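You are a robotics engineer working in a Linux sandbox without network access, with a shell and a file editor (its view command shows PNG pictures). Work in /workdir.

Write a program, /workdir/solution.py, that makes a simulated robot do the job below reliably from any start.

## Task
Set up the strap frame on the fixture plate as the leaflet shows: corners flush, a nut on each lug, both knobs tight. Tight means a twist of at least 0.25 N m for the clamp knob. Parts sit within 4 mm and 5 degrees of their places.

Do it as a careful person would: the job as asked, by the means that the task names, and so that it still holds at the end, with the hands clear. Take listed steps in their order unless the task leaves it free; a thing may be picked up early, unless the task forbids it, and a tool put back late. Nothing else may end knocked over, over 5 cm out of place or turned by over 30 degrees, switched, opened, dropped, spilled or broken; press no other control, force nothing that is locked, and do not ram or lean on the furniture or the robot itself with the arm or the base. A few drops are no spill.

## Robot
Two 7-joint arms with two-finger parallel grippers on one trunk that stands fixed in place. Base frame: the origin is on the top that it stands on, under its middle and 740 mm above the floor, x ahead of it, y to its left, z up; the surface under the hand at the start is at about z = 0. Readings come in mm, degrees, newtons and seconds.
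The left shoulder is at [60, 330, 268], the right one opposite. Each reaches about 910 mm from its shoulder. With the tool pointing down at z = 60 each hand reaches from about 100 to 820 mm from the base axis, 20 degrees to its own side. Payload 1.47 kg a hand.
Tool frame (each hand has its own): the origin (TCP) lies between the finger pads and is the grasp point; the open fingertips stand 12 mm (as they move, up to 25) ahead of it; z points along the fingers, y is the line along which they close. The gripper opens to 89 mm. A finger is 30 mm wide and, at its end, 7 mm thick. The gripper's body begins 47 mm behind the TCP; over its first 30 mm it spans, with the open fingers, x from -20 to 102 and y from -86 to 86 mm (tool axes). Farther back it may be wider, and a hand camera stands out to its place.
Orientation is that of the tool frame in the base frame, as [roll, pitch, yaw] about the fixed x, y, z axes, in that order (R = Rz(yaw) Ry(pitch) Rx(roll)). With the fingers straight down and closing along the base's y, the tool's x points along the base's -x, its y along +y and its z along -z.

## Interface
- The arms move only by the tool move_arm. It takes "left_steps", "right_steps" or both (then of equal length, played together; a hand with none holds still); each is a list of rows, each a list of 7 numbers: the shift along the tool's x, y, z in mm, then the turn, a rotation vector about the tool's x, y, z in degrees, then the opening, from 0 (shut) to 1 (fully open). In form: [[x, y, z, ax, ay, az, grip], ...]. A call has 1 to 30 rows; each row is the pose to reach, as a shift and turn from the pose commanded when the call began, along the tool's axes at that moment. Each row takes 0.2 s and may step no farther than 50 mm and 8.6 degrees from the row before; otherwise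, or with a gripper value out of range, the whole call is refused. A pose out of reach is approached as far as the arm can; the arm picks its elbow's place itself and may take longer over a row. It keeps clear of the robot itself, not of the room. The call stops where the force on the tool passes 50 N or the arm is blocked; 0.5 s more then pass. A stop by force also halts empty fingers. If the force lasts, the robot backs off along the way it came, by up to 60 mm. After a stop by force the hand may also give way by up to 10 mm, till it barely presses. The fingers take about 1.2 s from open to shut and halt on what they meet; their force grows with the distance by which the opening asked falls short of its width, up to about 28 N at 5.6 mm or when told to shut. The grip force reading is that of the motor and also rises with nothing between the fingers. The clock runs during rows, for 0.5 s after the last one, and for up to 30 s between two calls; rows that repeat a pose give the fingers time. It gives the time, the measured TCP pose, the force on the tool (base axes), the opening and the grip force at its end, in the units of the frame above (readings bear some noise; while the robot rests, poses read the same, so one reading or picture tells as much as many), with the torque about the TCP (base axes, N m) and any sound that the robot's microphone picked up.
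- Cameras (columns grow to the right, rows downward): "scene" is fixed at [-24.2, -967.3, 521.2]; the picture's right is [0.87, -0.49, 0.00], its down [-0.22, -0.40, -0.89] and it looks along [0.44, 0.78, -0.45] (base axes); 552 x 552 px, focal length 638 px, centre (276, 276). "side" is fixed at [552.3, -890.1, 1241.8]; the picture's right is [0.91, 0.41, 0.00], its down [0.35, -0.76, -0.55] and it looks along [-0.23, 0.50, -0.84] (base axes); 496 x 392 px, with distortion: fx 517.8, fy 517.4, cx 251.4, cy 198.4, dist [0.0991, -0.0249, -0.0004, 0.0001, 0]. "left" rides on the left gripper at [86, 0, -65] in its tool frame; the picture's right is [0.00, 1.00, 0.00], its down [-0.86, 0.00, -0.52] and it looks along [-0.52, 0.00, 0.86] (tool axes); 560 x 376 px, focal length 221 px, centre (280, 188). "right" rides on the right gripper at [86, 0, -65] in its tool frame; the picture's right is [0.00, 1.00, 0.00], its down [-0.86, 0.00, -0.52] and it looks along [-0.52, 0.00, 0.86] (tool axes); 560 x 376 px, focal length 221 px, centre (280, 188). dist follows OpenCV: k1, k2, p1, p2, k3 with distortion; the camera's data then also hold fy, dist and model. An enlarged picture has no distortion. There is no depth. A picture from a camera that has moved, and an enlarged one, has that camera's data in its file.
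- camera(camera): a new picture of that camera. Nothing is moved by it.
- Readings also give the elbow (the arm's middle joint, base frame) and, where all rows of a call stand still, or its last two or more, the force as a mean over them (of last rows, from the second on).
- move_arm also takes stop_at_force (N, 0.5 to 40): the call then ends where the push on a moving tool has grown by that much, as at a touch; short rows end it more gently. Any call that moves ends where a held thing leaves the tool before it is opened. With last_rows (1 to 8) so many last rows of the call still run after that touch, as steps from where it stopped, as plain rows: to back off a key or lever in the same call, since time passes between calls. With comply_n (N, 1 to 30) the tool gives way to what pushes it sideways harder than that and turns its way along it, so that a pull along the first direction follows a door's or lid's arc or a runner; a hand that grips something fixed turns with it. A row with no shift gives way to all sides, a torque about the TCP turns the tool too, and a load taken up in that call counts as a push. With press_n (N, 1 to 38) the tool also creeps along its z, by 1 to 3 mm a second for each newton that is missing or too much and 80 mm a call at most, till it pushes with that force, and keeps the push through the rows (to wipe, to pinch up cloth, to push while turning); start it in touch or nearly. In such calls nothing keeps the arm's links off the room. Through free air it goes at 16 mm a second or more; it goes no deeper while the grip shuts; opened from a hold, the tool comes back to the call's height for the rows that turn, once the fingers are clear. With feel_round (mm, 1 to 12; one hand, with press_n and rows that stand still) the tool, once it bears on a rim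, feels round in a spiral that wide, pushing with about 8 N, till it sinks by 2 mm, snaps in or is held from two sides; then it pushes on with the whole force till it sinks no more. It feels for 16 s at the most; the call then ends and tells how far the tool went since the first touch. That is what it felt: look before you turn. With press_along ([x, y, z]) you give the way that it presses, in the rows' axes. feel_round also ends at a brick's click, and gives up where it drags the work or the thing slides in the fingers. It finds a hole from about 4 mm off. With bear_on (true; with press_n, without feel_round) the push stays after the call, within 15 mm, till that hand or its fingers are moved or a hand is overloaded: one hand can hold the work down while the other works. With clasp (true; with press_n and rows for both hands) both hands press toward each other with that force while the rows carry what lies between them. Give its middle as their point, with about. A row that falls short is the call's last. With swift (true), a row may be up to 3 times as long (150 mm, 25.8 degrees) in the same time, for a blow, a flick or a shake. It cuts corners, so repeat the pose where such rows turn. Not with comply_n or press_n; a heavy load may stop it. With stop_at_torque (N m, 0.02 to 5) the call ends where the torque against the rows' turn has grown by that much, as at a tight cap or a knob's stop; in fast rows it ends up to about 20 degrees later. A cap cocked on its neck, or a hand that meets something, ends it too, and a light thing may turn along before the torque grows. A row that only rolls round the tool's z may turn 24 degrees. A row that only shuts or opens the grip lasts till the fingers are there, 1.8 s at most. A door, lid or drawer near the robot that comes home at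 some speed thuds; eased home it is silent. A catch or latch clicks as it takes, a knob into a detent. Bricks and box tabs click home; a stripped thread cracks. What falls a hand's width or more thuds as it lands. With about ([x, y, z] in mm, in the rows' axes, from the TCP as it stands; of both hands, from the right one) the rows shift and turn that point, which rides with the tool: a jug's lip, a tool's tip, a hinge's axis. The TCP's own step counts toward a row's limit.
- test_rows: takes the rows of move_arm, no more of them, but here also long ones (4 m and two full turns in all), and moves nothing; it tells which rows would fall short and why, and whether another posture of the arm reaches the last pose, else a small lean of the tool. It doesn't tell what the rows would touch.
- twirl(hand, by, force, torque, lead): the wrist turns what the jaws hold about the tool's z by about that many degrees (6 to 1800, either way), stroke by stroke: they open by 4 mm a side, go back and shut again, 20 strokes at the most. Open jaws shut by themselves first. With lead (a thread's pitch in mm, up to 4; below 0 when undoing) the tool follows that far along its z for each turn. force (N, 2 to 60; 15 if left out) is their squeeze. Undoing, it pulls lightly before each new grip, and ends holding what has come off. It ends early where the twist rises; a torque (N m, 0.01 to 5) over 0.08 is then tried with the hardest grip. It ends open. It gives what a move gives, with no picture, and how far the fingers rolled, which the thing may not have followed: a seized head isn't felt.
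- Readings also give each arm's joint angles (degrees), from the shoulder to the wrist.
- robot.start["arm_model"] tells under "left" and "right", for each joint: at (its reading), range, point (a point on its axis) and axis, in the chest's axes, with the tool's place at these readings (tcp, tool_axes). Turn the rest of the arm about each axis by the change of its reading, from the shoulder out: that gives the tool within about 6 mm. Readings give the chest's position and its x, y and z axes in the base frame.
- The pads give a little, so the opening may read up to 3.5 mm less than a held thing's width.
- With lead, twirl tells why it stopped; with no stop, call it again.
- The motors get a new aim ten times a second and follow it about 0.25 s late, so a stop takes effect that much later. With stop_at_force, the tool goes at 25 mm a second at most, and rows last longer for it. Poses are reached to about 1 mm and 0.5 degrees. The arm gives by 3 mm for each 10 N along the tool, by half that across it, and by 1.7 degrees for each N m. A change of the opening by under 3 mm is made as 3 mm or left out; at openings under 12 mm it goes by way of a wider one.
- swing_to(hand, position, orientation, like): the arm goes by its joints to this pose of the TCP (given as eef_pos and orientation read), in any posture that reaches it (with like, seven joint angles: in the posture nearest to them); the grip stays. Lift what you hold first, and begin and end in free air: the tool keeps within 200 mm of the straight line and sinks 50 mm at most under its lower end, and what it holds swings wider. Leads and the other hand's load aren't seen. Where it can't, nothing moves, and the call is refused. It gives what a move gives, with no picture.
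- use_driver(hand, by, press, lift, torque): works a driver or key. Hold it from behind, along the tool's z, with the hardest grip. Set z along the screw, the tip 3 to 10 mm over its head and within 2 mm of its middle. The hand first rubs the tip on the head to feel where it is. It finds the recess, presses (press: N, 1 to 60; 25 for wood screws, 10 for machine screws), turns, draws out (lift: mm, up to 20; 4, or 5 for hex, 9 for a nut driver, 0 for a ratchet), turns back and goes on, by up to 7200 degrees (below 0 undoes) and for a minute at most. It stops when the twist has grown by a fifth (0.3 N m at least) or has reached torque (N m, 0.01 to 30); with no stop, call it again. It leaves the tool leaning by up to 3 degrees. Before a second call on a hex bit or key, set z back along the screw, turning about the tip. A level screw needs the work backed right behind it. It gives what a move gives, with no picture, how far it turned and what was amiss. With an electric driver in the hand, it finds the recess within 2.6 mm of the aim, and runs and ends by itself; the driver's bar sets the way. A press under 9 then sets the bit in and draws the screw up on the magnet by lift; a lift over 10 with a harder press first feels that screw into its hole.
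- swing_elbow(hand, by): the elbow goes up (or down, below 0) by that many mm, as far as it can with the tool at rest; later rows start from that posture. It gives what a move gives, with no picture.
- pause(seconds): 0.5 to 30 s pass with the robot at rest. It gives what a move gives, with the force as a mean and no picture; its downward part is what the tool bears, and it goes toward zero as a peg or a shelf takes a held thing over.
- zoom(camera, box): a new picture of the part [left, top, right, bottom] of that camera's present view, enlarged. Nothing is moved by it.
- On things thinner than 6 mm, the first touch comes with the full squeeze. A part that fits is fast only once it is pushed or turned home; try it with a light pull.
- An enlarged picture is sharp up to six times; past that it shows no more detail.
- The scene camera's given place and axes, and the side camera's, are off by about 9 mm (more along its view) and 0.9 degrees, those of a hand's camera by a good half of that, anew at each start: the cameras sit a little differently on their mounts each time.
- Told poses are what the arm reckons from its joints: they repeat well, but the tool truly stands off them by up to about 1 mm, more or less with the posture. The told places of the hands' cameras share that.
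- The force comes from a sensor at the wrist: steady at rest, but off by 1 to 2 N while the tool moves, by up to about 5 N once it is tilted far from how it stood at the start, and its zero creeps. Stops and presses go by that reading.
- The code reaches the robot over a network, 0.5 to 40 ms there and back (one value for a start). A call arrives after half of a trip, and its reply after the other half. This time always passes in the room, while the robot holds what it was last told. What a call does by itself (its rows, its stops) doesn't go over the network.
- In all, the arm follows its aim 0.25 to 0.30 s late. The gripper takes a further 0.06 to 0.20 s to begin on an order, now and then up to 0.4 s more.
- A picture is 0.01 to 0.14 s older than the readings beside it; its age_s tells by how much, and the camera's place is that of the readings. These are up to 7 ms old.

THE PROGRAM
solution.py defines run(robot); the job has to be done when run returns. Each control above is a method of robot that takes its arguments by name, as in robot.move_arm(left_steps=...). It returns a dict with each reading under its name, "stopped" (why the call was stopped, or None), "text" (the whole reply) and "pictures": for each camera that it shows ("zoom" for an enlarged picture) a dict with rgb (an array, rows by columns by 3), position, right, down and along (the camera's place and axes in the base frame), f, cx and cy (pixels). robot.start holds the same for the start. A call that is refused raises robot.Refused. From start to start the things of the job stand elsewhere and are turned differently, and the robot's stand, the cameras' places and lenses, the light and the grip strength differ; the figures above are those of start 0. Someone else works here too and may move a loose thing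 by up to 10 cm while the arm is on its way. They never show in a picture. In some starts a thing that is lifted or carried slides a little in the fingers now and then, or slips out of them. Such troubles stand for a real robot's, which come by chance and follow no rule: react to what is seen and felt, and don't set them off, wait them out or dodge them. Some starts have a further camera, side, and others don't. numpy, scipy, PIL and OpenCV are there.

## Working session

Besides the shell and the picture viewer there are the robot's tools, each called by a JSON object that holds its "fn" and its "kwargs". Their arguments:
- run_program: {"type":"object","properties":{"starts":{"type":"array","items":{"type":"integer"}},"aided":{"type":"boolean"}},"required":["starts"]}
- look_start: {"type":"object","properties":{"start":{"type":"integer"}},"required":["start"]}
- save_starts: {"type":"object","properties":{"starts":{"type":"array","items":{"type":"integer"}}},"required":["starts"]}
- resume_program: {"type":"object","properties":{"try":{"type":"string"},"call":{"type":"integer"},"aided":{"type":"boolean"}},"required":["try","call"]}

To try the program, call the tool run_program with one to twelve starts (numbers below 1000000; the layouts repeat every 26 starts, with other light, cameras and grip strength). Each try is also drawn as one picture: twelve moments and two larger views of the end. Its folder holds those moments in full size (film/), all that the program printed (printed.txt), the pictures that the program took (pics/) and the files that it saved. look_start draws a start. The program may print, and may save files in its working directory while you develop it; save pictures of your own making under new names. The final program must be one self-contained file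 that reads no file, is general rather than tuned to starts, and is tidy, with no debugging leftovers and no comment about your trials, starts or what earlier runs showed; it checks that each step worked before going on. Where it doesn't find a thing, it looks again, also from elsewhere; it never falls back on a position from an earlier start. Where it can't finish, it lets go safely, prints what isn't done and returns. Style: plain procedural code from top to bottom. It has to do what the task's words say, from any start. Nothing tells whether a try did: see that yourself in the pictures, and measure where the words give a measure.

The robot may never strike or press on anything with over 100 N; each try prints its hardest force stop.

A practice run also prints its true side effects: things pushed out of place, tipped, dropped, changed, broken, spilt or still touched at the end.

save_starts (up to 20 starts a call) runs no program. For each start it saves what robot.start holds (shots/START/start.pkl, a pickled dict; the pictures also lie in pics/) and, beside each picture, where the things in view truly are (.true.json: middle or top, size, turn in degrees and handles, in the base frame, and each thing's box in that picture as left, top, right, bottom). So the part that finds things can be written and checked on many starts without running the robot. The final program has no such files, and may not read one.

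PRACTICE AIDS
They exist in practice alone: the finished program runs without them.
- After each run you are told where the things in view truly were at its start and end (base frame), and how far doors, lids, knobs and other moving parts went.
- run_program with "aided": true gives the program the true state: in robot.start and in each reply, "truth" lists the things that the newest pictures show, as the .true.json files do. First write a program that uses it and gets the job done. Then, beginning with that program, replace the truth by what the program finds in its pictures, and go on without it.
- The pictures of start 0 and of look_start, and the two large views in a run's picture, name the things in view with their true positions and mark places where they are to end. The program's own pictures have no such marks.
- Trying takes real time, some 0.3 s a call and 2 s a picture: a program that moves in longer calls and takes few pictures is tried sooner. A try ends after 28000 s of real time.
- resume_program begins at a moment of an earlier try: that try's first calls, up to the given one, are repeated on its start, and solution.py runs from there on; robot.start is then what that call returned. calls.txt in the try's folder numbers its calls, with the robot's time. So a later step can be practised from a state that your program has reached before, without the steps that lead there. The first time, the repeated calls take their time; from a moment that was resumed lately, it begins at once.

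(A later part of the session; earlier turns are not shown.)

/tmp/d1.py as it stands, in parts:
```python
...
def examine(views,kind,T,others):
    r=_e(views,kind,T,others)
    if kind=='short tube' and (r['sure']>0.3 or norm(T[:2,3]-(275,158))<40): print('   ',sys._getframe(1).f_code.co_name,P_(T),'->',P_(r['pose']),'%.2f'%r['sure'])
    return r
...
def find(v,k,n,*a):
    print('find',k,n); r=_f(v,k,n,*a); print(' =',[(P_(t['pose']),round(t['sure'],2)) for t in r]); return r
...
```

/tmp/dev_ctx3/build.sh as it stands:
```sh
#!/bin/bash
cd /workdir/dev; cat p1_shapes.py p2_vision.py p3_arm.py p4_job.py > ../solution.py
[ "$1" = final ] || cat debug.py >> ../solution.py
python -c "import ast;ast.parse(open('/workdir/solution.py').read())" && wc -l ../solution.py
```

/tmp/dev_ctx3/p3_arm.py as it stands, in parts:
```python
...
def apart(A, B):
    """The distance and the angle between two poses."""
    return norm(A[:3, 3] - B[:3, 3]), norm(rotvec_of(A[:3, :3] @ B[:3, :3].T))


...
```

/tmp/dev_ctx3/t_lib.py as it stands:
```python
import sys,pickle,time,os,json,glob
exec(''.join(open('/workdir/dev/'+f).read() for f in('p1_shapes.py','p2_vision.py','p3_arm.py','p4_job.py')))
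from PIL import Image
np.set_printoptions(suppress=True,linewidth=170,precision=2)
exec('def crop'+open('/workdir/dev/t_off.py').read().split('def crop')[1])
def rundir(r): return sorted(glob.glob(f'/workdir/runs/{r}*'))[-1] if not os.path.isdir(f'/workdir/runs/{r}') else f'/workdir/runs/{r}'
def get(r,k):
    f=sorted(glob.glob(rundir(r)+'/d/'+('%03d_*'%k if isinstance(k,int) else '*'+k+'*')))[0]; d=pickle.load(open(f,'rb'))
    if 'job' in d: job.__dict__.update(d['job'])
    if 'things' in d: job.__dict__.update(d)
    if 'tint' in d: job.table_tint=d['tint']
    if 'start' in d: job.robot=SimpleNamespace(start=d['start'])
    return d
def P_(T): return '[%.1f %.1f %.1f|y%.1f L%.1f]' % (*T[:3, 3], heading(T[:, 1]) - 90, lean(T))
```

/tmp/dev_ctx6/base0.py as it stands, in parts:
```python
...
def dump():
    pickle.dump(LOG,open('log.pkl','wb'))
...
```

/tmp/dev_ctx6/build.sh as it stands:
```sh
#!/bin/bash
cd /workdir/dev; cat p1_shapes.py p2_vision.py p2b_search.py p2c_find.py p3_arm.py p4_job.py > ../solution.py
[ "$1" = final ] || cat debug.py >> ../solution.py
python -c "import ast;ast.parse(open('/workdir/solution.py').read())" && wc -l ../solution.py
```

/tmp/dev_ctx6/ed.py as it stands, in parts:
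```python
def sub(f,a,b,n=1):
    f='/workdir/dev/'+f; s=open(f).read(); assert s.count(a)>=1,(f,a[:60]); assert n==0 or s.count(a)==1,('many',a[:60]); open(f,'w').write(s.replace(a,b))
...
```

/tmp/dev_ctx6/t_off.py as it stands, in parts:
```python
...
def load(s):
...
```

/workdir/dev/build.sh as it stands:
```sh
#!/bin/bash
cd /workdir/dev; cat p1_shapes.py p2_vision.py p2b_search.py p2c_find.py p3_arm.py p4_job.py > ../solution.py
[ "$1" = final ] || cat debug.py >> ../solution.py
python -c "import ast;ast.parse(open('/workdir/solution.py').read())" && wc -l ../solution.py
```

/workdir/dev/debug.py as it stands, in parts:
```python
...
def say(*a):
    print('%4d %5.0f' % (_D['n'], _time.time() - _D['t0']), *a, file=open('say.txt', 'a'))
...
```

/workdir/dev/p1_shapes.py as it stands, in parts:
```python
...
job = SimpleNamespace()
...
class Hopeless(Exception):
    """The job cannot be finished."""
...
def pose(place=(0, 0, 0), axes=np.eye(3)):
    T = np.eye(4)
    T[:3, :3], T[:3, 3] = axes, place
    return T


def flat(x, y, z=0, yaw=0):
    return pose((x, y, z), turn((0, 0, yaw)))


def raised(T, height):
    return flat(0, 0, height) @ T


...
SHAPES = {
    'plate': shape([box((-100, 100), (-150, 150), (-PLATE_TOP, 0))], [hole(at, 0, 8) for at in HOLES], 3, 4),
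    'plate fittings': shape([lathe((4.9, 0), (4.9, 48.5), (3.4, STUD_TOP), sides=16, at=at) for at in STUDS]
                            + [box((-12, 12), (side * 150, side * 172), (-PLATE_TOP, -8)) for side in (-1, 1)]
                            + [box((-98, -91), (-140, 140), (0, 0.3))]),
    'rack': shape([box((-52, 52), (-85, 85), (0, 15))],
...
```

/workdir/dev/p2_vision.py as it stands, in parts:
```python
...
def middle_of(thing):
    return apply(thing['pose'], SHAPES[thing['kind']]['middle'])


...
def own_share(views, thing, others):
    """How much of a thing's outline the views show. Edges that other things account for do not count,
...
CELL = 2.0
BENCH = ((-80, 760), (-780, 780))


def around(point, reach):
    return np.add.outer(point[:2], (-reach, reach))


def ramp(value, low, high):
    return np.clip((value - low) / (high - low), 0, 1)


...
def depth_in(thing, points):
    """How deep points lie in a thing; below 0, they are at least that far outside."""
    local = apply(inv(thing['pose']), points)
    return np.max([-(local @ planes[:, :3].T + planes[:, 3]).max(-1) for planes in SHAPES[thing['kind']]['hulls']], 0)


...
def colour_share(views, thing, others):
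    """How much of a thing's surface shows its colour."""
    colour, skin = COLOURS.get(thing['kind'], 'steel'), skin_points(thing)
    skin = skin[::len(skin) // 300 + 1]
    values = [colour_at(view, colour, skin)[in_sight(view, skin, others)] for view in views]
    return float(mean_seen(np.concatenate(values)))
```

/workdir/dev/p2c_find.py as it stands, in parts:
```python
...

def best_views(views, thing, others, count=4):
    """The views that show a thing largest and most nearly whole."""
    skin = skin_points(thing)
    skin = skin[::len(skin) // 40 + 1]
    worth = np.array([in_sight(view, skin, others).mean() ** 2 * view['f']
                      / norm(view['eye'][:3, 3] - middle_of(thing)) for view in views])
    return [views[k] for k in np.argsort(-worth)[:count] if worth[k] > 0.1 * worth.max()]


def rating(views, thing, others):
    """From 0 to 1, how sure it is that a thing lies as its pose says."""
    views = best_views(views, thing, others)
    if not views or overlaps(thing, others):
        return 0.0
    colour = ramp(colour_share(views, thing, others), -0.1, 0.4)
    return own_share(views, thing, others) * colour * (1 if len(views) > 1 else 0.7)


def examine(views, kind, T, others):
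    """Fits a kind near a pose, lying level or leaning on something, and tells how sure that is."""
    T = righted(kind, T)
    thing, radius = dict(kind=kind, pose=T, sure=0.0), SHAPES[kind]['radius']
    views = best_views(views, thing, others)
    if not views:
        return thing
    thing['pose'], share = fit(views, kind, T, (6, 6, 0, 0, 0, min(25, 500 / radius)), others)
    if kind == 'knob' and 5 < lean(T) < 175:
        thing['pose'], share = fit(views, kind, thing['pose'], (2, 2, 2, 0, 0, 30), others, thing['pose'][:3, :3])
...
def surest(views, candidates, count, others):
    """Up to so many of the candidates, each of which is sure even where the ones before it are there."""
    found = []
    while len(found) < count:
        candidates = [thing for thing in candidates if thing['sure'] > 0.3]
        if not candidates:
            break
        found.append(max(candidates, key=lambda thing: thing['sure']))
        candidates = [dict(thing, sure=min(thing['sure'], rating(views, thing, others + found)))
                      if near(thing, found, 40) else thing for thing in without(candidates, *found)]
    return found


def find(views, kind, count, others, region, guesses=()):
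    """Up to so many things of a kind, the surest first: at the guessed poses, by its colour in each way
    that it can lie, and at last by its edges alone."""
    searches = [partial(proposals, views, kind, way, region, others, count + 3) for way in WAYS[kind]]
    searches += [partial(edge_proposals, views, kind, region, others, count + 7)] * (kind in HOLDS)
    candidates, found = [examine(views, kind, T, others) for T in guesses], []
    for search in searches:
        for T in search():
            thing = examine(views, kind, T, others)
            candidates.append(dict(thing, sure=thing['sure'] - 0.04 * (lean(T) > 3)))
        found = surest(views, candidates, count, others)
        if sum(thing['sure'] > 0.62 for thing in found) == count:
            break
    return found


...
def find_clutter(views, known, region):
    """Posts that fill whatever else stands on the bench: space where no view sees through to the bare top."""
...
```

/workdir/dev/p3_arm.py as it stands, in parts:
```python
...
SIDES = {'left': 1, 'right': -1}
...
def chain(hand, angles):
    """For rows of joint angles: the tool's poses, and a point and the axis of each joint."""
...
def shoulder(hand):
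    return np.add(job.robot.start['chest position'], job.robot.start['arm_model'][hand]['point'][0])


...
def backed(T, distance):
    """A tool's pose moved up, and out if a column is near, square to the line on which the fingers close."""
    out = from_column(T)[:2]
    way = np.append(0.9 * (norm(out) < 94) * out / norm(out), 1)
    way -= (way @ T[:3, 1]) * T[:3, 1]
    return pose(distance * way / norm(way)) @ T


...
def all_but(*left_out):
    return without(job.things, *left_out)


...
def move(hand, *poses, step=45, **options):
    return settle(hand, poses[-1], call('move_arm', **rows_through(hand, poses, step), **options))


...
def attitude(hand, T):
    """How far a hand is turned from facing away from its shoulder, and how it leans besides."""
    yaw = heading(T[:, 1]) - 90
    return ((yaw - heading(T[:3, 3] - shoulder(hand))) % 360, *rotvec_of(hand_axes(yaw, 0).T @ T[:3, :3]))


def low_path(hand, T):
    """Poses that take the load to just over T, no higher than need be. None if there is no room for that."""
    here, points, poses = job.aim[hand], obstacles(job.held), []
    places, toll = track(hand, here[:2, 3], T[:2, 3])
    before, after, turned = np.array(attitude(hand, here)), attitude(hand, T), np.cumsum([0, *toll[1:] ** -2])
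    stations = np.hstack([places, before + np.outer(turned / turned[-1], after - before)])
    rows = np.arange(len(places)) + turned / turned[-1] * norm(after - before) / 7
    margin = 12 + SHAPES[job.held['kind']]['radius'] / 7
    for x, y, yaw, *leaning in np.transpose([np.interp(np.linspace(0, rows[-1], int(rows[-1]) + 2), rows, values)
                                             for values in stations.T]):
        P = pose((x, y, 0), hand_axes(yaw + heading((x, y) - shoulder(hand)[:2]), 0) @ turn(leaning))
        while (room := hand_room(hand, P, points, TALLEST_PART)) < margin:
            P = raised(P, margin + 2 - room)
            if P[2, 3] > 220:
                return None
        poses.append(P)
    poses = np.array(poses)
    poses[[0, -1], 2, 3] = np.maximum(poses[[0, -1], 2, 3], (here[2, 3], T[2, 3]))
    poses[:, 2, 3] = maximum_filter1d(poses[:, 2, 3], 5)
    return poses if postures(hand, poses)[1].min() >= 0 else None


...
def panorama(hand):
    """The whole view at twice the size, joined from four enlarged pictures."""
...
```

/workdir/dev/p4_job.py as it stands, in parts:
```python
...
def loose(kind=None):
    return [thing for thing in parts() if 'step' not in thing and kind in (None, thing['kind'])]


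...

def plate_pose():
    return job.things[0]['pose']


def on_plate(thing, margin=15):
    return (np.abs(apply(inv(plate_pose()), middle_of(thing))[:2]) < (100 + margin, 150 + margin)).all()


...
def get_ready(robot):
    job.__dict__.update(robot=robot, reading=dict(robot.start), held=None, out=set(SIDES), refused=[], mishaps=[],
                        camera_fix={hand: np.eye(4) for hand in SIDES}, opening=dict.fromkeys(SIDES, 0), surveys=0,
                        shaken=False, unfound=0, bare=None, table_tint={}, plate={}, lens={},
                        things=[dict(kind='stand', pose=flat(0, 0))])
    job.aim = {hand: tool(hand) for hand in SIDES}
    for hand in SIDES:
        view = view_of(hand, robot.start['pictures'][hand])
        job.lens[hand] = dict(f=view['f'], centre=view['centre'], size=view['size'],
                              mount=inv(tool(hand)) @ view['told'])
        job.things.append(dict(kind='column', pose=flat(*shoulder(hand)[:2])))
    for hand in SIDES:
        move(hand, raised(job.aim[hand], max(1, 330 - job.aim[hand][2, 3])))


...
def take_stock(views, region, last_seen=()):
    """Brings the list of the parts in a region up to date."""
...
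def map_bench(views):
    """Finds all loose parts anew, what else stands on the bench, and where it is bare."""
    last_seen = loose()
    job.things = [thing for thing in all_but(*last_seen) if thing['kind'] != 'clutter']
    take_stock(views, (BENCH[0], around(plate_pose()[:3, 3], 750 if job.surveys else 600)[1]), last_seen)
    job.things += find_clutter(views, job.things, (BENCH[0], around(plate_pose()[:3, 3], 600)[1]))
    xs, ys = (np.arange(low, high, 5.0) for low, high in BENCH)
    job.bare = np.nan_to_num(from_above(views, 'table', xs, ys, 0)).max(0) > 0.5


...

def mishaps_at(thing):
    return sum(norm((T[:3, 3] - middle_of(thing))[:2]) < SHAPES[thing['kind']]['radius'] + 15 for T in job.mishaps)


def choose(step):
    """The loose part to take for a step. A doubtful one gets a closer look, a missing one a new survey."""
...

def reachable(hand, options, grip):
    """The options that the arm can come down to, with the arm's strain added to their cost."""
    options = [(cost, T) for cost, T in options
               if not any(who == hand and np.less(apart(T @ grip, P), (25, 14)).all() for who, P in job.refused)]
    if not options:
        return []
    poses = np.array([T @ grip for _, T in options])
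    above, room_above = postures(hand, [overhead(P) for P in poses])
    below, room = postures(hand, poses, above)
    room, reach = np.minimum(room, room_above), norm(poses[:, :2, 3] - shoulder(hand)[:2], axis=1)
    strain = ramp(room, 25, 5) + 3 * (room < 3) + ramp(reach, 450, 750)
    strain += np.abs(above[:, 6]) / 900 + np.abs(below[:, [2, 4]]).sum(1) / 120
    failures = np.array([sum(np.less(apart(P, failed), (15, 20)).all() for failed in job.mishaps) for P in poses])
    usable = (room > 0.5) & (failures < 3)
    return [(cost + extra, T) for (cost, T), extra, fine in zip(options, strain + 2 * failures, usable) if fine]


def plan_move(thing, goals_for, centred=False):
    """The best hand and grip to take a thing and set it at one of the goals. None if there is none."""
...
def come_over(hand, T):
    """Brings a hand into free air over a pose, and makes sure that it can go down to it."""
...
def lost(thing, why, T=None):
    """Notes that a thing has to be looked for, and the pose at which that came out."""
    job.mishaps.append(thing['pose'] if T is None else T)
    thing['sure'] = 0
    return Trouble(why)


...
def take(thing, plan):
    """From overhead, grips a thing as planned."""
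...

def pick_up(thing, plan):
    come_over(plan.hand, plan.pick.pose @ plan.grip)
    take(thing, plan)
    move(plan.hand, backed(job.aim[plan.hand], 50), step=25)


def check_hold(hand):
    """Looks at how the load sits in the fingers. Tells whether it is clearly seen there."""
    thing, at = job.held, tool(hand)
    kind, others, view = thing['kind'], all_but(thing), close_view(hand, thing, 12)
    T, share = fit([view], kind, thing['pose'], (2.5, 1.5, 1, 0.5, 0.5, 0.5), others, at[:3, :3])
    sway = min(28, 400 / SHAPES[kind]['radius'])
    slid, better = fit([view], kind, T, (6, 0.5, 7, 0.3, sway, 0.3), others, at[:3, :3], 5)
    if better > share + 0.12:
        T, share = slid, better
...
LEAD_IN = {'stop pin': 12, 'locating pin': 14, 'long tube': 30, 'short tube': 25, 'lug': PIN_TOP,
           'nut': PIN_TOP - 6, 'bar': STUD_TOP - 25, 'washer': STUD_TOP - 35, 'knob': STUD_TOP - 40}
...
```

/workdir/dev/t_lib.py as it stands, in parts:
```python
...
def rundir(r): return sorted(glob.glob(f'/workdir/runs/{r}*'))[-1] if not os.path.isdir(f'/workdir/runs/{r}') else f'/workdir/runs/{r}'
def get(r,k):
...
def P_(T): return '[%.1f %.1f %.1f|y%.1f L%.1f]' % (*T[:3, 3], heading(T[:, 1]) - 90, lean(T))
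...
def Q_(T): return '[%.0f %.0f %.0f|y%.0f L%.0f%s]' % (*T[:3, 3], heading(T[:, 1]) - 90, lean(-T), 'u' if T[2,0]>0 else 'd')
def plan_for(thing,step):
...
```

```bash
cd /workdir; cp dev_old7/../solution.py /tmp/probe_last.py; dev/build.sh final; md5sum solution.py; cat > /tmp/c1.py <<'E'
exec(open('/workdir/dev/t_lib.py').read())
cases=[('026_start85',43),('026_start85',56),('026_start85',73),('026_start85',110),('026_start85',387),('027_start108',59),('028_start106',48),('028_start109',37),('028_start109',209),('028_start111',97),('028_start114',46),('028_start114',194),('028_start114',241),('028_start133',46),('028_start137',44),('028_start137',66),('029_start156',69),('029_start157',43),('029_start161',61),('029_start162',97),('029_start163',90),('029_start164',4),('029_start168',37),('031_start13',82)]
import re
out=[]
for r,k in cases[int(sys.argv[1])::2]:
    get(r,'stock'); get(r,k); job.held=None
    lines=open(rundir(r)+'/say.txt').read().split('\n')
    i=next(j for j,l in enumerate(lines) if ' STEP ' in l and l.split()[-1]==str(k))
    step=int(lines[i].split()[3])
    l=next(l for l in lines[i:] if ' plan ' in l and 'cost' in l)
    xyz=np.array(re.search(r'\[([-\d. ]+)\|',l).group(1).split(),float); kind=re.search(r'plan (.*?) \[',l).group(1)
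    c=loose(kind)
    th=min(c,key=lambda t:norm(t['pose'][:3,3]-xyz))
    print(r,k,end=' '); p=plan_for(th,step)
    if not p: continue
    fit_=on_plate(dict(th,pose=p.place.pose),0)
    T=raised(raised(p.place.pose,(LEAD_IN[th['kind']]+p.place.hover)*fit_)@p.grip,22)
    st={k:v for k,v in job.__dict__.items()}
    hand=p.hand; at=p.pick.pose@p.grip
    job.aim={hand:backed(at,50)}; job.reading={hand+'_grip_width':p.width}
    th['in_hand']=inv(p.grip); th['pose']=backed(at,50)@th['in_hand']; job.held=th
    print('      path', low_path(hand,T) is not None,flush=True)
    out.append((r,k,hand,T,dict(job.__dict__)))
    pickle.dump(out,open('/tmp/c1_%s.pkl'%sys.argv[1],'wb'))
E
(OMP_NUM_THREADS=1 timeout 560 python /tmp/c1.py 0 > /tmp/c1_0.txt 2>&1 &  OMP_NUM_THREADS=1 timeout 560 python /tmp/c1.py 1 > /tmp/c1_1.txt 2>&1; wait); cat /tmp/c1_0.txt /tmp/c1_1.txt | cut -c1-230
```

```text
2042 ../solution.py
eff79b409b1e96d88dbea7014ea77251  solution.py
026_start85 43   stop pin [102.6 -502.8 12.5|y44.4 L90.0] fit 4+0s right cost 11.8 w25 pick [135 -471 32|y44 L42u] -> [255.9 -94.4 6.0|y-60.1 L0.0] tool [246 -78 52|y-60 L48d] open 39/39 hover 0.0 grip [-0.4  0.  28.6]
      path False
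026_start85 73   locating pin [312.6 -197.9 6.9|y-57.8 L71.9] fit 8+0s right cost 8.8 w8 pick [336 -225 42|y-244 L22d] -> [305.9 -144.5 4.0|y-30.1 L0.0] tool [326 -156 48|y-30 L54u] open 22/22 hover 0.0 grip [ 3.3  0.  29.2]
      path True
026_start85 387   stop pin [194.8 210.3 12.5|y0.0 L90.0] fit 7+0s right cost 7.7 w25 pick [240 210 28|y0 L48u] -> [255.9 -94.4 6.0|y-60.1 L0.0] tool [248 -81 51|y-60 L42d] open 39/39 hover 0.0 grip [ 1.   0.  26.5]
      path True
028_start106 48   locating pin [141.0 -216.1 0.0|y4.0 L0.0] fit 1+0s left cost 2.3 w8 pick [144 -214 47|y-146 L12d] -> [355.9 5.6 4.0|y-225.0 L0.0] tool [358 3 51|y-225 L12d] open 22/22 hover 0.0 grip [ 2.1  0.  22.2]
      path False
028_start109 209   nut [127.3 -188.6 0.0|y55.4 L0.0] fit 1+0s left cost 3.4 w17 pick [126 -191 28|y-125 L6d] -> [356.5 305.1 23.9|y-240.0 L0.0] tool [355 307 52|y-240 L6d] open 31/24 hover 0.0 grip [5.2 0.  2.6]
      path False
028_start114 46   stop pin [310.2 532.1 12.5|y60.0 L90.0] fit 4+0s left cost 7.0 w25 pick [329 566 31|y-120 L30d] -> [256.3 106.1 6.1|y-105.0 L0.0] tool [252 88 45|y-105 L60u] open 39/39 hover 0.0 grip [-3.5  0.  26. ]
      path False
028_start114 241   knob [265.7 -294.0 0.0|y55.8 L0.0] fit 0+0s left cost 0.9 w39 pick [266 -294 35|y-259 L0d] -> [331.3 131.2 58.1|y-210.0 L0.0] tool [331 131 94|y-210 L0d] open 53/53 hover 0.0 grip [ 0.  0. 11.]
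      path True
028_start137 44   stop pin [333.3 -497.3 12.5|y-170.9 L90.0] fit 5+0s right cost 8.9 w25 pick [295 -503 31|y9 L30d] -> [255.9 55.6 6.1|y45.0 L0.0] tool [269 69 45|y45 L60u] open 39/39 hover 0.0 grip [-3.5  0.  26. ]
      path False
029_start156 69   stop pin [145.1 141.0 12.5|y-90.0 L90.0] fit 4+0s left cost 6.8 w25 pick [145 101 30|y90 L36d] -> [256.6 -194.5 5.9|y-255.0 L0.0] tool [252 -178 46|y-255 L54u] open 39/39 hover 0.0 grip [-3.2  0.  25.6]
      path True
029_start161 61   stop pin [134.4 133.8 12.5|y-60.0 L90.0] fit 5+0s left cost 7.2 w25 pick [154 100 31|y-240 L30d] -> [256.6 106.5 5.9|y-104.9 L0.0] tool [252 89 45|y-105 L60u] open 39/39 hover 0.0 grip [-3.5  0.  26. ]
      path False
029_start163 90   long tube [168.6 338.9 0.0|y-264.8 L0.0] fit 13+0s right cost 12.8 w25 pick [173 288 41|y-265 L24d] -> [281.2 -20.7 17.9|y-90.0 L0.0] tool [281 31 59|y-90 L24d] open 39/39 hover 0.0 grip [-41.1   0.   18.2]
      path False
029_start168 37   stop pin [344.9 -250.0 8.4|y-4.3 L74.9] fit 7+0s right cost 9.1 w25 pick [378 -255 37|y-177 L41d] -> [255.2 4.8 6.0|y-225.0 L0.0] tool [241 19 46|y-225 L36u] open 39/39 hover 2.5 grip [ 4.9  0.  19.5]
      path False
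026_start85 56   locating pin [195.1 -284.6 0.0|y-0.8 L0.0] fit 3+0s left cost 3.1 w8 pick [200 -285 46|y-181 L18d] -> [356.1 105.4 4.0|y-210.1 L0.0] tool [360 103 50|y-210 L18d] open 22/22 hover 0.0 grip [ 3.1  0.  22.5]
      path False
026_start85 110   long tube [168.3 342.1 0.0|y-264.8 L0.0] fit 13+0s right cost 13.7 w25 pick [173 295 31|y-265 L24d] -> [281.0 -19.5 18.0|y-90.1 L0.0] tool [281 27 49|y-90 L24d] open 39/39 hover 0.0 grip [-36.6   0.    8.1]
      path False
027_start108 59   locating pin [191.0 -209.6 0.0|y-2.5 L0.0] fit 0+0s left cost 1.5 w8 pick [193 -210 47|y-198 L6d] -> [306.0 55.9 4.1|y-225.1 L0.0] tool [307 55 51|y-225 L6d] open 22/22 hover 0.0 grip [ 1.   0.  22.1]
      path False
028_start109 37   stop pin [349.0 -77.6 7.7|y-4.8 L72.2] ASIDE 10+9s right cost 6.6 w25 pick [372 -81 33|y-188 L24d] -> [145.0 200.0 0.0|y-90.0 L0.0] tool [145 183 29|y-90 L48u] open 39/39 hover 0.0 grip [-1.9  0.  12.6]
      path True
028_start111 97   long tube [112.1 134.2 0.0|y-240.0 L0.0] fit 0+0s right cost 0.6 w25 pick [112 134 31|y-240 L0u] -> [280.9 -20.9 18.2|y-90.0 L0.0] tool [281 -21 49|y-90 L0d] open 39/39 hover 0.0 grip [0.  0.  5.5]
      path False
028_start114 194   bar [119.1 451.5 0.0|y55.5 L0.0] fit 5+0s left cost 5.3 w22 pick [123 457 31|y-124 L24d] -> [331.3 131.2 43.1|y-180.0 L0.0] tool [337 131 74|y-180 L24d] open 36/36 hover 0.0 grip [4.2 0.  7.9]
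      path True
028_start133 46   stop pin [151.4 146.1 12.5|y-30.0 L90.0] fit 6+0s left cost 6.9 w25 pick [186 126 30|y-210 L36d] -> [256.4 -193.9 6.2|y-255.0 L0.0] tool [252 -177 47|y-255 L54u] open 39/39 hover 0.0 grip [-3.2  0.  25.6]
      path True
028_start137 66   stop pin [469.4 -305.1 20.4|y-173.2 L102.0] fit 2+0s right cost 13.2 w25 pick [509 -305 37|y-180 L42d] -> [255.9 -94.4 6.1|y-45.0 L0.0] tool [273 -112 41|y-45 L60u] open 39/39 hover 2.5 grip [ 2.5  0.  22.6]
      path True
029_start157 43   stop pin [461.5 -365.9 12.5|y-115.1 L90.0] fit 5+0s right cost 7.8 w25 pick [445 -401 31|y65 L30d] -> [206.7 -45.1 6.1|y-45.0 L0.0] tool [220 -58 45|y-45 L60u] open 39/39 hover 0.0 grip [-3.5  0.  26. ]
      path False
029_start162 97   long tube [96.1 167.9 0.0|y25.4 L0.0] fit 10+0s right cost 7.2 w25 pick [128 183 31|y-155 L36d] -> [280.6 -19.5 18.0|y-90.0 L0.0] tool [281 16 49|y-90 L36d] open 39/39 hover 0.0 grip [-20.8   0.   10.9]
      path False
029_start164 4   stop pin [150.3 -270.6 0.0|y3.8 L0.0] fit 9+0s left cost 4.4 w25 pick [156 -266 45|y-146 L24d] -> [406.4 255.5 5.8|y-195.0 L0.0] tool [414 254 50|y-195 L24d] open 39/39 hover 0.0 grip [ 2.8  0.  21.6]
      path False
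031_start13 82   long tube [221.2 327.6 0.0|y-249.0 L0.0] fit 3+0s right cost 4.5 w25 pick [225 319 34|y-249 L24d] -> [280.9 -20.7 17.9|y-90.0 L0.0] tool [281 -11 52|y-90 L24d] open 39/39 hover 0.0 grip [ 0.8  0.  10.7]
      path False
```

```bash
cd /workdir; cat > /tmp/c2.py <<'E'
exec(open('/workdir/dev/t_lib.py').read())
cases=pickle.load(open('/tmp/c1_0.pkl','rb'))+pickle.load(open('/tmp/c1_1.pkl','rb'))
_post=postures; _lc=links_clear
for r,k,hand,T,st in cases:
    job.__dict__.update(st); got={}
    def postures(hand,poses,seeds=None):
        got['p']=np.array(poses); got['a'],got['r']=_post(hand,poses,seeds); return got['a'],got['r']
    path=low_path(hand,T)
    if path is not None: continue
    print(r,k,hand,job.held['kind'],'att',np.round(attitude(hand,job.aim[hand])),np.round(attitude(hand,T)))
    if 'p' not in got: print('    too high'); continue
    reached,pts,_=chain(hand,got['a']); lc=_lc(hand,reached,pts); miss=norm((reached-got['p'])[:,:3,3],axis=1)
    print('    ',''.join('.' if x>=0 else 'L' if m<1 else 'R' for x,m in zip(got['r'],miss)))
    bad=np.flatnonzero(got['r']<0)
    for j in sorted({bad[0],bad[len(bad)//2],bad[-1]}):
        wrist=np.array([pts[j,6],reached[j,:3]@(0,0,-260,1)]); links=np.concatenate([np.linspace(pts[j,3],pts[j,4],6),wrist])
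        other=shoulder('left' if hand=='right' else 'right')[:2]
        berth=np.where(links[...,2:]>200,(210,165),(160,125))
        cam=(reached[j]@job.lens[hand]['mount'][:,3])[:2]
        tall={t['kind']:round(depth_in(t,links).max()) for t in job.things if t['kind'] in('leaflet','stand','wall')}
        print('       ',j,Q_(got['p'][j]),'miss %.0f'%miss[j],np.round(got['a'][j]),'minz %.0f other %.2f cam %.2f'%(links[:,2].min(),norm((links[:,:2]-other)/berth,axis=1).min(),norm((cam-other)/(160,125))),tall)
print(np.array(job.robot.start['arm_model']['left']['range']))
E
OMP_NUM_THREADS=1 python /tmp/c2.py | cut -c1-220
```

```text
026_start85 43 right stop pin att [106.   0.  42.   0.] [246.   0. -48.   0.]
     ...........RRR......................................
        11 [227 -518 114|y84 L25u] miss 5 [-43. -50.  12. 180. -21.  38.  77.] minz 253 other 3.23 cam 7.27 {'wall': -564, 'stand': -176, 'leaflet': -437}
        12 [233 -512 115|y90 L23u] miss 8 [-42. -51.  10. 180. -18.  38.  69.] minz 258 other 3.24 cam 7.27 {'wall': -567, 'stand': -179, 'leaflet': -439}
        13 [238 -507 116|y-265 L20u] miss 6 [-41. -51.   8. 180. -15.  38.  61.] minz 260 other 3.26 cam 7.26 {'wall': -567, 'stand': -182, 'leaflet': -440}
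028_start106 48 left locating pin att [295.  -0. -12.  -0.] [183.   0. -12.   0.]
     L.....................................
        0 [144 -214 114|y-146 L12d] miss 0 [ 79.  20.  -1. 112.  16.  45. 100.] minz 261 other 0.96 cam 1.71 {'wall': -608, 'stand': -97, 'leaflet': -484}
028_start109 209 left nut att [318.  -0.  -6.  -0.] [124.  -0.  -6.  -0.]
     L.............................................................
        0 [126 -191 93|y-125 L6d] miss 0 [ 83.  18.  -1. 119.   7.  39. 132.] minz 242 other 0.99 cam 1.88 {'wall': -657, 'stand': -77, 'leaflet': -509}
028_start114 46 left stop pin att [199.   0. -30.   0.] [307.  -0.  60.   0.]
     ...............................................LLLLLLLLL...
        47 [237 -30 113|y-132 L48u] miss 0 [ 85.  20.  -2. 117. -34.  80. 148.] minz 214 other 0.98 cam 2.71 {'wall': -645, 'stand': -68, 'leaflet': -473}
        51 [190 8 110|y-128 L55u] miss 0 [ 90.  21.  -1. 119. -30.  88. 156.] minz 196 other 1.02 cam 2.79 {'wall': -692, 'stand': -36, 'leaflet': -506}
        55 [193 78 107|y-116 L59u] miss 0 [ 88.  18.  -3. 127. -26.  90. 162.] minz 184 other 1.27 cam 3.28 {'wall': -671, 'stand': -61, 'leaflet': -482}
028_start137 44 right stop pin att [ 45.  -0. -30.  -0.] [343.  -0.  60.   0.]
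     .............................RRRRRRR.....................................
        29 [310 -310 117|y-165 L14u] miss 1 [  4. -52.  -2. 180.   2.  38. -14.] minz 263 other 4.01 cam 5.37 {'wall': -521, 'stand': -286, 'leaflet': -400}
        32 [310 -288 117|y-145 L18u] miss 19 [  7. -53.  -5. 180.   9.  36. -37.] minz 273 other 4.02 cam 5.06 {'wall': -519, 'stand': -292, 'leaflet': -403}
        35 [310 -266 117|y-126 L23u] miss 6 [ 11. -50. -10. 180.  17.  35. -64.] minz 259 other 4.03 cam 4.77 {'wall': -519, 'stand': -301, 'leaflet': -396}
029_start161 61 left stop pin att [188.   0. -30.  -0.] [307.  -0.  60.   0.]
    too high
029_start163 90 right long tube att [ 16.  -0. -24.  -0.] [212.   0. -24.   0.]
    too high
029_start168 37 right stop pin att [172.  14. -38.  -5.] [72.  0. 36. -0.]
    too high
026_start85 56 left locating pin att [256.  -0. -18.  -0.] [187.   0. -18.   0.]
     L............RRR..........................
        0 [200 -285 114|y-181 L18d] miss 0 [69. 43.  4. 75. 15. 69. 65.] minz 256 other 0.93 cam 1.55 {'wall': -523, 'stand': -140, 'leaflet': -423}
        14 [441 -220 114|y-191 L18d] miss 10 [ 50.  77.   8.  13.   4. 104.  42.] minz 255 other 2.11 cam 3.08 {'wall': -290, 'stand': -213, 'leaflet': -213}
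        15 [459 -210 114|y-192 L18d] miss 15 [ 49.  78.   9.  11.   3. 104.  40.] minz 254 other 2.20 cam 3.19 {'wall': -276, 'stand': -220, 'leaflet': -199}
026_start85 110 right long tube att [ 16.  -0. -24.  -0.] [212.   0. -24.   0.]
    too high
027_start108 59 left locating pin att [239.  -0.  -6.  -0.] [183.  -0.  -6.  -0.]
     L.......................
        0 [193 -210 114|y-198 L6d] miss 0 [ 73.  26.   2. 101.   5.  56.  54.] minz 263 other 0.99 cam 1.56 {'wall': -584, 'stand': -120, 'leaflet': -452}
028_start111 97 right long tube att [36. -0.  0.  0.] [215.   0.   0.   0.]
     L...................................
        0 [112 134 110|y-240 L0u] miss 0 [ 85.   9.  -1. 127.   0.  44. 143.] minz 259 other 1.21 cam 2.24 {'wall': -687, 'stand': -65, 'leaflet': -530}
029_start157 43 right stop pin att [ 75.   0. -30.   0.] [255.  -0.  60.   0.]
     ........................RRRRRRRRRRRR............
        24 [333 -248 117|y-165 L21u] miss 9 [ 17. -44.   1. 180.  -1.  22.   3.] minz 263 other 3.73 cam 4.94 {'wall': -465, 'stand': -281, 'leaflet': -332}
        30 [307 -222 116|y-132 L35u] miss 133 [ 15. -73.  -6. 180.  25.  34. -54.] minz 348 other 3.90 cam 4.65 {'wall': -486, 'stand': -294, 'leaflet': -390}
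        35 [285 -200 114|y-103 L46u] miss 23 [  20.  -46.  -24.  180.   47.   38. -113.] minz 233 other 4.00 cam 4.43 {'wall': -477, 'stand': -323, 'leaflet': -329}
029_start162 97 right long tube att [123.   0. -36.  -0.] [213.   0. -36.   0.]
     L.....................
        0 [128 183 188|y-155 L36d] miss 0 [68. 31.  3. 83. 23. 92. 41.] minz 309 other 0.97 cam 1.32 {'wall': -535, 'stand': -138, 'leaflet': -465}
029_start164 4 left stop pin att [295.  -0. -24.  -0.] [177.   0. -24.   0.]
     L.............................................
        0 [156 -266 112|y-146 L24d] miss 0 [ 73.  29.   1. 102.  31.  47.  87.] minz 249 other 0.92 cam 1.51 {'wall': -555, 'stand': -119, 'leaflet': -440}
031_start13 82 right long tube att [ 35.  -0. -24.  -0.] [215.   0. -24.   0.]
     L...............RRRRRRRRRRRRRRRRR............
        0 [225 319 113|y-249 L24d] miss 0 [ 71.  34.   2.  96.  25.  33. 123.] minz 250 other 0.98 cam 1.54 {'wall': -541, 'stand': -129, 'leaflet': -419}
        24 [370 274 113|y-143 L24d] miss 51 [ 57.  67.   7.  31.   2. 102.  24.] minz 244 other 1.63 cam 2.33 {'wall': -379, 'stand': -196, 'leaflet': -287}
        32 [353 221 113|y-104 L24d] miss 11 [ 64.  77.  -4.  11.  -1. 114. -13.] minz 249 other 1.42 cam 1.96 {'wall': -431, 'stand': -150, 'leaflet': -316}
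[[-175.  175.]
 [-116.  118.]
 [-175.  175.]
 [  -3.  181.]
 [-175.  175.]
 [ -95.  178.]
 [-175.  175.]]
```

```bash
cd /workdir; PYTHONPATH=$PYTHONPATH:/workdir/dev python - <<'E'
from ed import *
import os
os.chdir('/workdir/dev')
sub('p2_vision.py',"BENCH = ((-80, 760), (-780, 780))\n","BENCH = ((-80, 760), (-780, 780))\nBENCH_END = 600  # how far the bench's top reaches to either side of the plate\n")
sub('p2c_find.py','''    colour = ramp(colour_share(views, thing, others), -0.1, 0.4)
    return own_share(views, thing, others) * colour * (1 if len(views) > 1 else 0.7)
''','''    colour = ramp(colour_share(views, thing, others), -0.1, 0.4)
    on_bench = abs(middle_of(thing)[1] - plate_pose()[1, 3]) < BENCH_END
    return own_share(views, thing, others) * colour * (1 if len(views) > 1 else 0.7) * (1 if on_bench else 0.5)


def mishaps_at(thing):
    return sum(norm((T[:3, 3] - middle_of(thing))[:2]) < SHAPES[thing['kind']]['radius'] + 15 for T in job.mishaps)


def credit(thing):
    """How sure a thing is, and less than that where the hand has failed again and again."""
    return thing['sure'] - 0.2 * (mishaps_at(thing) > 2)
''')
sub('p2c_find.py',"found.append(max(candidates, key=lambda thing: thing['sure']))","found.append(max(candidates, key=credit))")
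sub('p2c_find.py',"if sum(thing['sure'] > 0.62 for thing in found) == count:","if sum(credit(thing) > 0.62 for thing in found) == count:")
sub('p4_job.py','''def mishaps_at(thing):
    return sum(norm((T[:3, 3] - middle_of(thing))[:2]) < SHAPES[thing['kind']]['radius'] + 15 for T in job.mishaps)


''','')
sub('p4_job.py','''def plate_pose():
    return job.things[0]['pose']


''','')
sub('p2c_find.py','''def best_views(''','''def plate_pose():
    return job.things[0]['pose']


def best_views(''')
sub('p4_job.py','''    take_stock(views, (BENCH[0], around(plate_pose()[:3, 3], 750 if job.surveys else 600)[1]), last_seen)
    job.things += find_clutter(views, job.things, (BENCH[0], around(plate_pose()[:3, 3], 600)[1]))
''','''    take_stock(views, (BENCH[0], around(plate_pose()[:3, 3], BENCH_END + 150 * (job.surveys > 0))[1]), last_seen)
    job.things += find_clutter(views, job.things, (BENCH[0], around(plate_pose()[:3, 3], BENCH_END)[1]))
''')
sub('p4_job.py','''    failures = np.array([sum(np.less(apart(P, failed), (15, 20)).all() for failed in job.mishaps) for P in poses])
    usable = (room > 0.5) & (failures < 3)
    return [(cost + extra, T) for (cost, T), extra, fine in zip(options, strain + 2 * failures, usable) if fine]
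''','''    failures = np.array([sum(np.less(apart(P, failed), (15, 20)).all() for failed in job.mishaps) for P in poses])
    alike = np.array([sum(apart(P, failed)[0] < 35 and abs(P[:3, 1] @ failed[:3, 1]) > 0.94 for failed in job.mishaps)
                      for P in poses])
    extras, usable = strain + 2 * failures + 2 * np.clip(alike - 1, 0, 3), (room > 0.5) & (failures < 3)
    return [(cost + extra, T) for (cost, T), extra, fine in zip(options, extras, usable) if fine]
''')
sub('p4_job.py','''    """The options that the arm can come down to, with the arm's strain added to their cost."""''',
'''    """The options that the arm can come down to. Its strain and like tries that failed add to their cost."""''')
sub('p4_job.py','''def pick_up(thing, plan):
    come_over(plan.hand, plan.pick.pose @ plan.grip)
    take(thing, plan)
    move(plan.hand, backed(job.aim[plan.hand], 50), step=25)
''','''def pick_up(thing, plan):
    """Takes a thing and lifts it; slowly, if the last one did not come up."""
    hand, at = plan.hand, plan.pick.pose @ plan.grip
    if job.failed_lifts > 7:
        raise Hopeless(f"the {thing['kind']} does not come up")
    come_over(hand, at)
    take(thing, plan)
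    try:
        move(hand, backed(job.aim[hand], 50), step=5 if job.failed_lifts else 25)
    except Trouble as trouble:
        job.failed_lifts += 1
        raise lost(thing, str(trouble), at)
    job.failed_lifts = 0
''')
sub('p4_job.py','''                        shaken=False, unfound=0, bare=None,''','''                        shaken=False, unfound=0, failed_lifts=0, bare=None,''')
sub('p3_arm.py',"return poses if postures(hand, poses)[1].min() >= 0 else None","return poses if postures(hand, poses[1:])[1].min() >= 0 else None")
E
grep -n "job.things\[0\]" dev/p*.py; dev/build.sh final; python dev/lint.py | grep -E "^(undefined|long|unused \{)"
```

```text
dev/p2c_find.py:6:    return job.things[0]['pose']
dev/p3_arm.py:410:    views, middle = [], job.things[0]['pose'][1, 3]
dev/p4_job.py:91:        job.things[0]['pose'] = job.things[1]['pose'] = np.mean(list(job.plate.values()), axis=0)
dev/p4_job.py:155:    listed, closest = [thing for thing in parts() if within(thing, region)], best_views(views, job.things[0], ())
2060 ../solution.py
unused {'lying', 'run'}
```

```bash
cd /workdir; PYTHONPATH=$PYTHONPATH:/workdir/dev python - <<'E'
from ed import *
import os
os.chdir('/workdir/dev')
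sub('p4_job.py','''    failures = np.array([sum(np.less(apart(P, failed), (15, 20)).all() for failed in job.mishaps) for P in poses])
    alike = np.array([sum(apart(P, failed)[0] < 35 and abs(P[:3, 1] @ failed[:3, 1]) > 0.94 for failed in job.mishaps)
                      for P in poses])
    extras, usable = strain + 2 * failures + 2 * np.clip(alike - 1, 0, 3), (room > 0.5) & (failures < 3)
''','''    same, alike = np.transpose([failures_at(P) for P in poses])
    extras, usable = strain + 2 * same + 2 * np.clip(alike - 1, 0, 3), (room > 0.5) & (same < 3)
''')
sub('p4_job.py','''def reachable(hand''','''def failures_at(T):
    """How often the hand has failed at a pose, and how often near it with the fingers on the same line."""
    nearby = [failed for failed in job.mishaps if failed[2, 2] < 0 and apart(T, failed)[0] < 35]
    return (sum(np.less(apart(T, failed), (15, 20)).all() for failed in nearby),
            sum(abs(T[:3, 1] @ failed[:3, 1]) > 0.94 for failed in nearby))


def reachable(hand''')
sub('p3_arm.py',"views, middle = [], job.things[0]['pose'][1, 3]","views, middle = [], plate_pose()[1, 3]")
E
dev/build.sh final; python dev/lint.py | grep -E "^(undefined|long|unused \{)"
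cat > /tmp/l1.py <<'E'
exec(open('/workdir/dev/t_lib.py').read())
get('045_start25','stock'); get('045_start25',4); job.held=None
th=loose('lug')[0]
for k in range(5):
    p=plan_for(th,11); job.mishaps.append(p.pick.pose@p.grip)
E
cat > /tmp/g3.py <<'E'
exec(open('/workdir/dev/t_lib.py').read())
get('045_start25','stock'); get('045_start25',4); job.held=None
D='/workdir/runs/043_start25/pics/'
def pic(k):
    d=json.load(open(D+'%03d_zoom.json'%k)); d['rgb']=np.array(Image.open(D+'%03d_zoom.png'%k).convert('RGB')); return d
ks=sorted(int(os.path.basename(f).split('_')[0]) for f in glob.glob(D+'*_zoom.json'))
def pans(a,b):
    out=[]; js=[k for k in ks if a<k<b]
    for i,k in enumerate(js[:-4]):
        if js[i+4]==k+4 and json.load(open(D+'%03d_zoom.json'%k))['f']<230: out.append(k)
    return out
def view(k):
    global zoom
    seq=iter(pic(k+j) for j in range(5)); zoom=lambda h,c: next(seq)
    d=pic(k); told=pose(d['position'],Rotation.from_matrix(np.array([d['right'],d['down'],d['along']]).T).as_matrix())
    hand=min(SIDES,key=lambda h:abs(job.lens[h]['f']-d['f'])) if abs(job.lens['left']['f']-job.lens['right']['f'])>0.3 else ('left' if d['position'][1]>-120 else 'right')
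    T=told@inv(job.lens[hand]['mount'])
    job.reading={hand+'_eef_pos':T[:3,3],hand+'_orientation':Rotation.from_matrix(T[:3,:3]).as_euler('xyz',degrees=True),hand+'_grip_width':0}
    return panorama(hand)
print(job.lens['left']['f'],job.lens['right']['f'])
for a,b in ((1214,1419),(1725,1927),(2268,2363)):
    p=pans(a,b); print([(k,np.round(pic(k)['position']).astype(int).tolist()) for k in p])
    p=p[-12:]
    if len(p)<12: continue
    views=[view(k) for k in p]
    nuts=[t for t in job.things if t['kind']=='nut']
    others=[t for t in all_but(*nuts) if t['kind']!='clutter']
    found=find(views,'nut',4,others,(BENCH[0],around(plate_pose()[:3,3],750)[1]),[t['pose'] for t in nuts])
    for t in found+[examine(views,'nut',T,others) for T in [flat(706,548,0,y) for y in (0,20,40)]+[t['pose'] for t in nuts]]:
        v=best_views(views,t,others)
        print('   ',P_(t['pose']),'%.2f own %.2f col %.2f nviews %d'%(t['sure'],own_share(v,t,others),colour_share(v,t,others),len(v)),flush=True)
    print(len(found))
E
(OMP_NUM_THREADS=1 timeout 560 python /tmp/l1.py > /tmp/l1.txt 2>&1 &  OMP_NUM_THREADS=1 timeout 560 python /tmp/g3.py > /tmp/g3.txt 2>&1; wait); cat /tmp/l1.txt /tmp/g3.txt | cut -c1-700
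```

```text
2065 ../solution.py
unused {'lying', 'run'}
  lug [427.7 -418.9 12.3|y-174.0 L22.4] fit 15+0s right cost 7.5 w58 pick [436 -407 36|y-263 L22d] -> [305.0 -245.4 19.2|y0.0 L0.0] tool [305 -257 44|y-90 L0d] open 65/72 hover 0.0 grip [  0. -12.   3.]
  lug [427.7 -418.9 12.3|y-174.0 L22.4] fit 16+0s right cost 9.5 w58 pick [436 -407 36|y-263 L22d] -> [305.0 -245.4 19.2|y0.0 L0.0] tool [305 -257 44|y-90 L0d] open 65/72 hover 0.0 grip [  0. -12.   3.]
  lug [427.7 -418.9 12.3|y-174.0 L22.4] fit 16+0s right cost 13.5 w58 pick [436 -407 36|y-263 L22d] -> [305.0 -245.4 19.2|y0.0 L0.0] tool [305 -257 44|y-90 L0d] open 65/72 hover 0.0 grip [  0. -12.   3.]
  lug [427.7 -418.9 12.3|y-174.0 L22.4] ASIDE 16+9s right cost 5.3 w40 pick [437 -419 35|y-174 L22d] -> [140.0 60.0 0.0|y-90.0 L0.0] tool [140 60 24|y-90 L0d] open 54/54 hover 0.0 grip [0. 0. 0.]
  lug [427.7 -418.9 12.3|y-174.0 L22.4] ASIDE 15+12s right cost 5.7 w40 pick [414 -422 42|y-174 L5d] -> [140.0 59.1 9.0|y-90.0 L18.0] tool [140 43 37|y-90 L0d] open 47/54 hover 0.0 grip [16.6  0.  -1.3]
220.6 220.6
[(1223, [428, -419, 312]), (1231, [487, -503, 294]), (1238, [440, -414, 312]), (1245, [383, -328, 294]), (1253, [329, -119, 260]), (1260, [410, -125, 246]), (1267, [332, -110, 259]), (1274, [251, -103, 246]), (1282, [299, -256, 400]), (1289, [299, -555, 400]), (1296, [450, -527, 400]), (1303, [399, -247, 400]), (1319, [300, 14, 400]), (1326, [309, 315, 400]), (1333, [451, 284, 400]), (1340, [400, 5, 400]), (1359, [328, -120, 260]), (1366, [410, -126, 246]), (1373, [331, -109, 260]), (1380, [250, -103, 246]), (1389, [448, -418, 234]), (1396, [492, -481, 221]), (1403, [458, -415, 234]), (1410, [414, -352, 221])]
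    [532.0 -432.7 2.1|y-156.9 L2.8] 0.77 own 0.77 col 0.51 nviews 4
    [496.8 -640.0 0.0|y35.0 L0.0] 0.35 own 0.51 col 0.24 nviews 3
Traceback (most recent call last):
  File "/tmp/g3.py", line 31, in <module>
    print('   ',P_(t['pose']),'%.2f own %.2f col %.2f nviews %d'%(t['sure'],own_share(v,t,others),colour_share(v,t,others),len(v)),flush=True)
                                                                                                  ~~~~~~~~~~~~^^^^^^^^^^^^
  File "<string>", line 624, in colour_share
ValueError: need at least one array to concatenate
```

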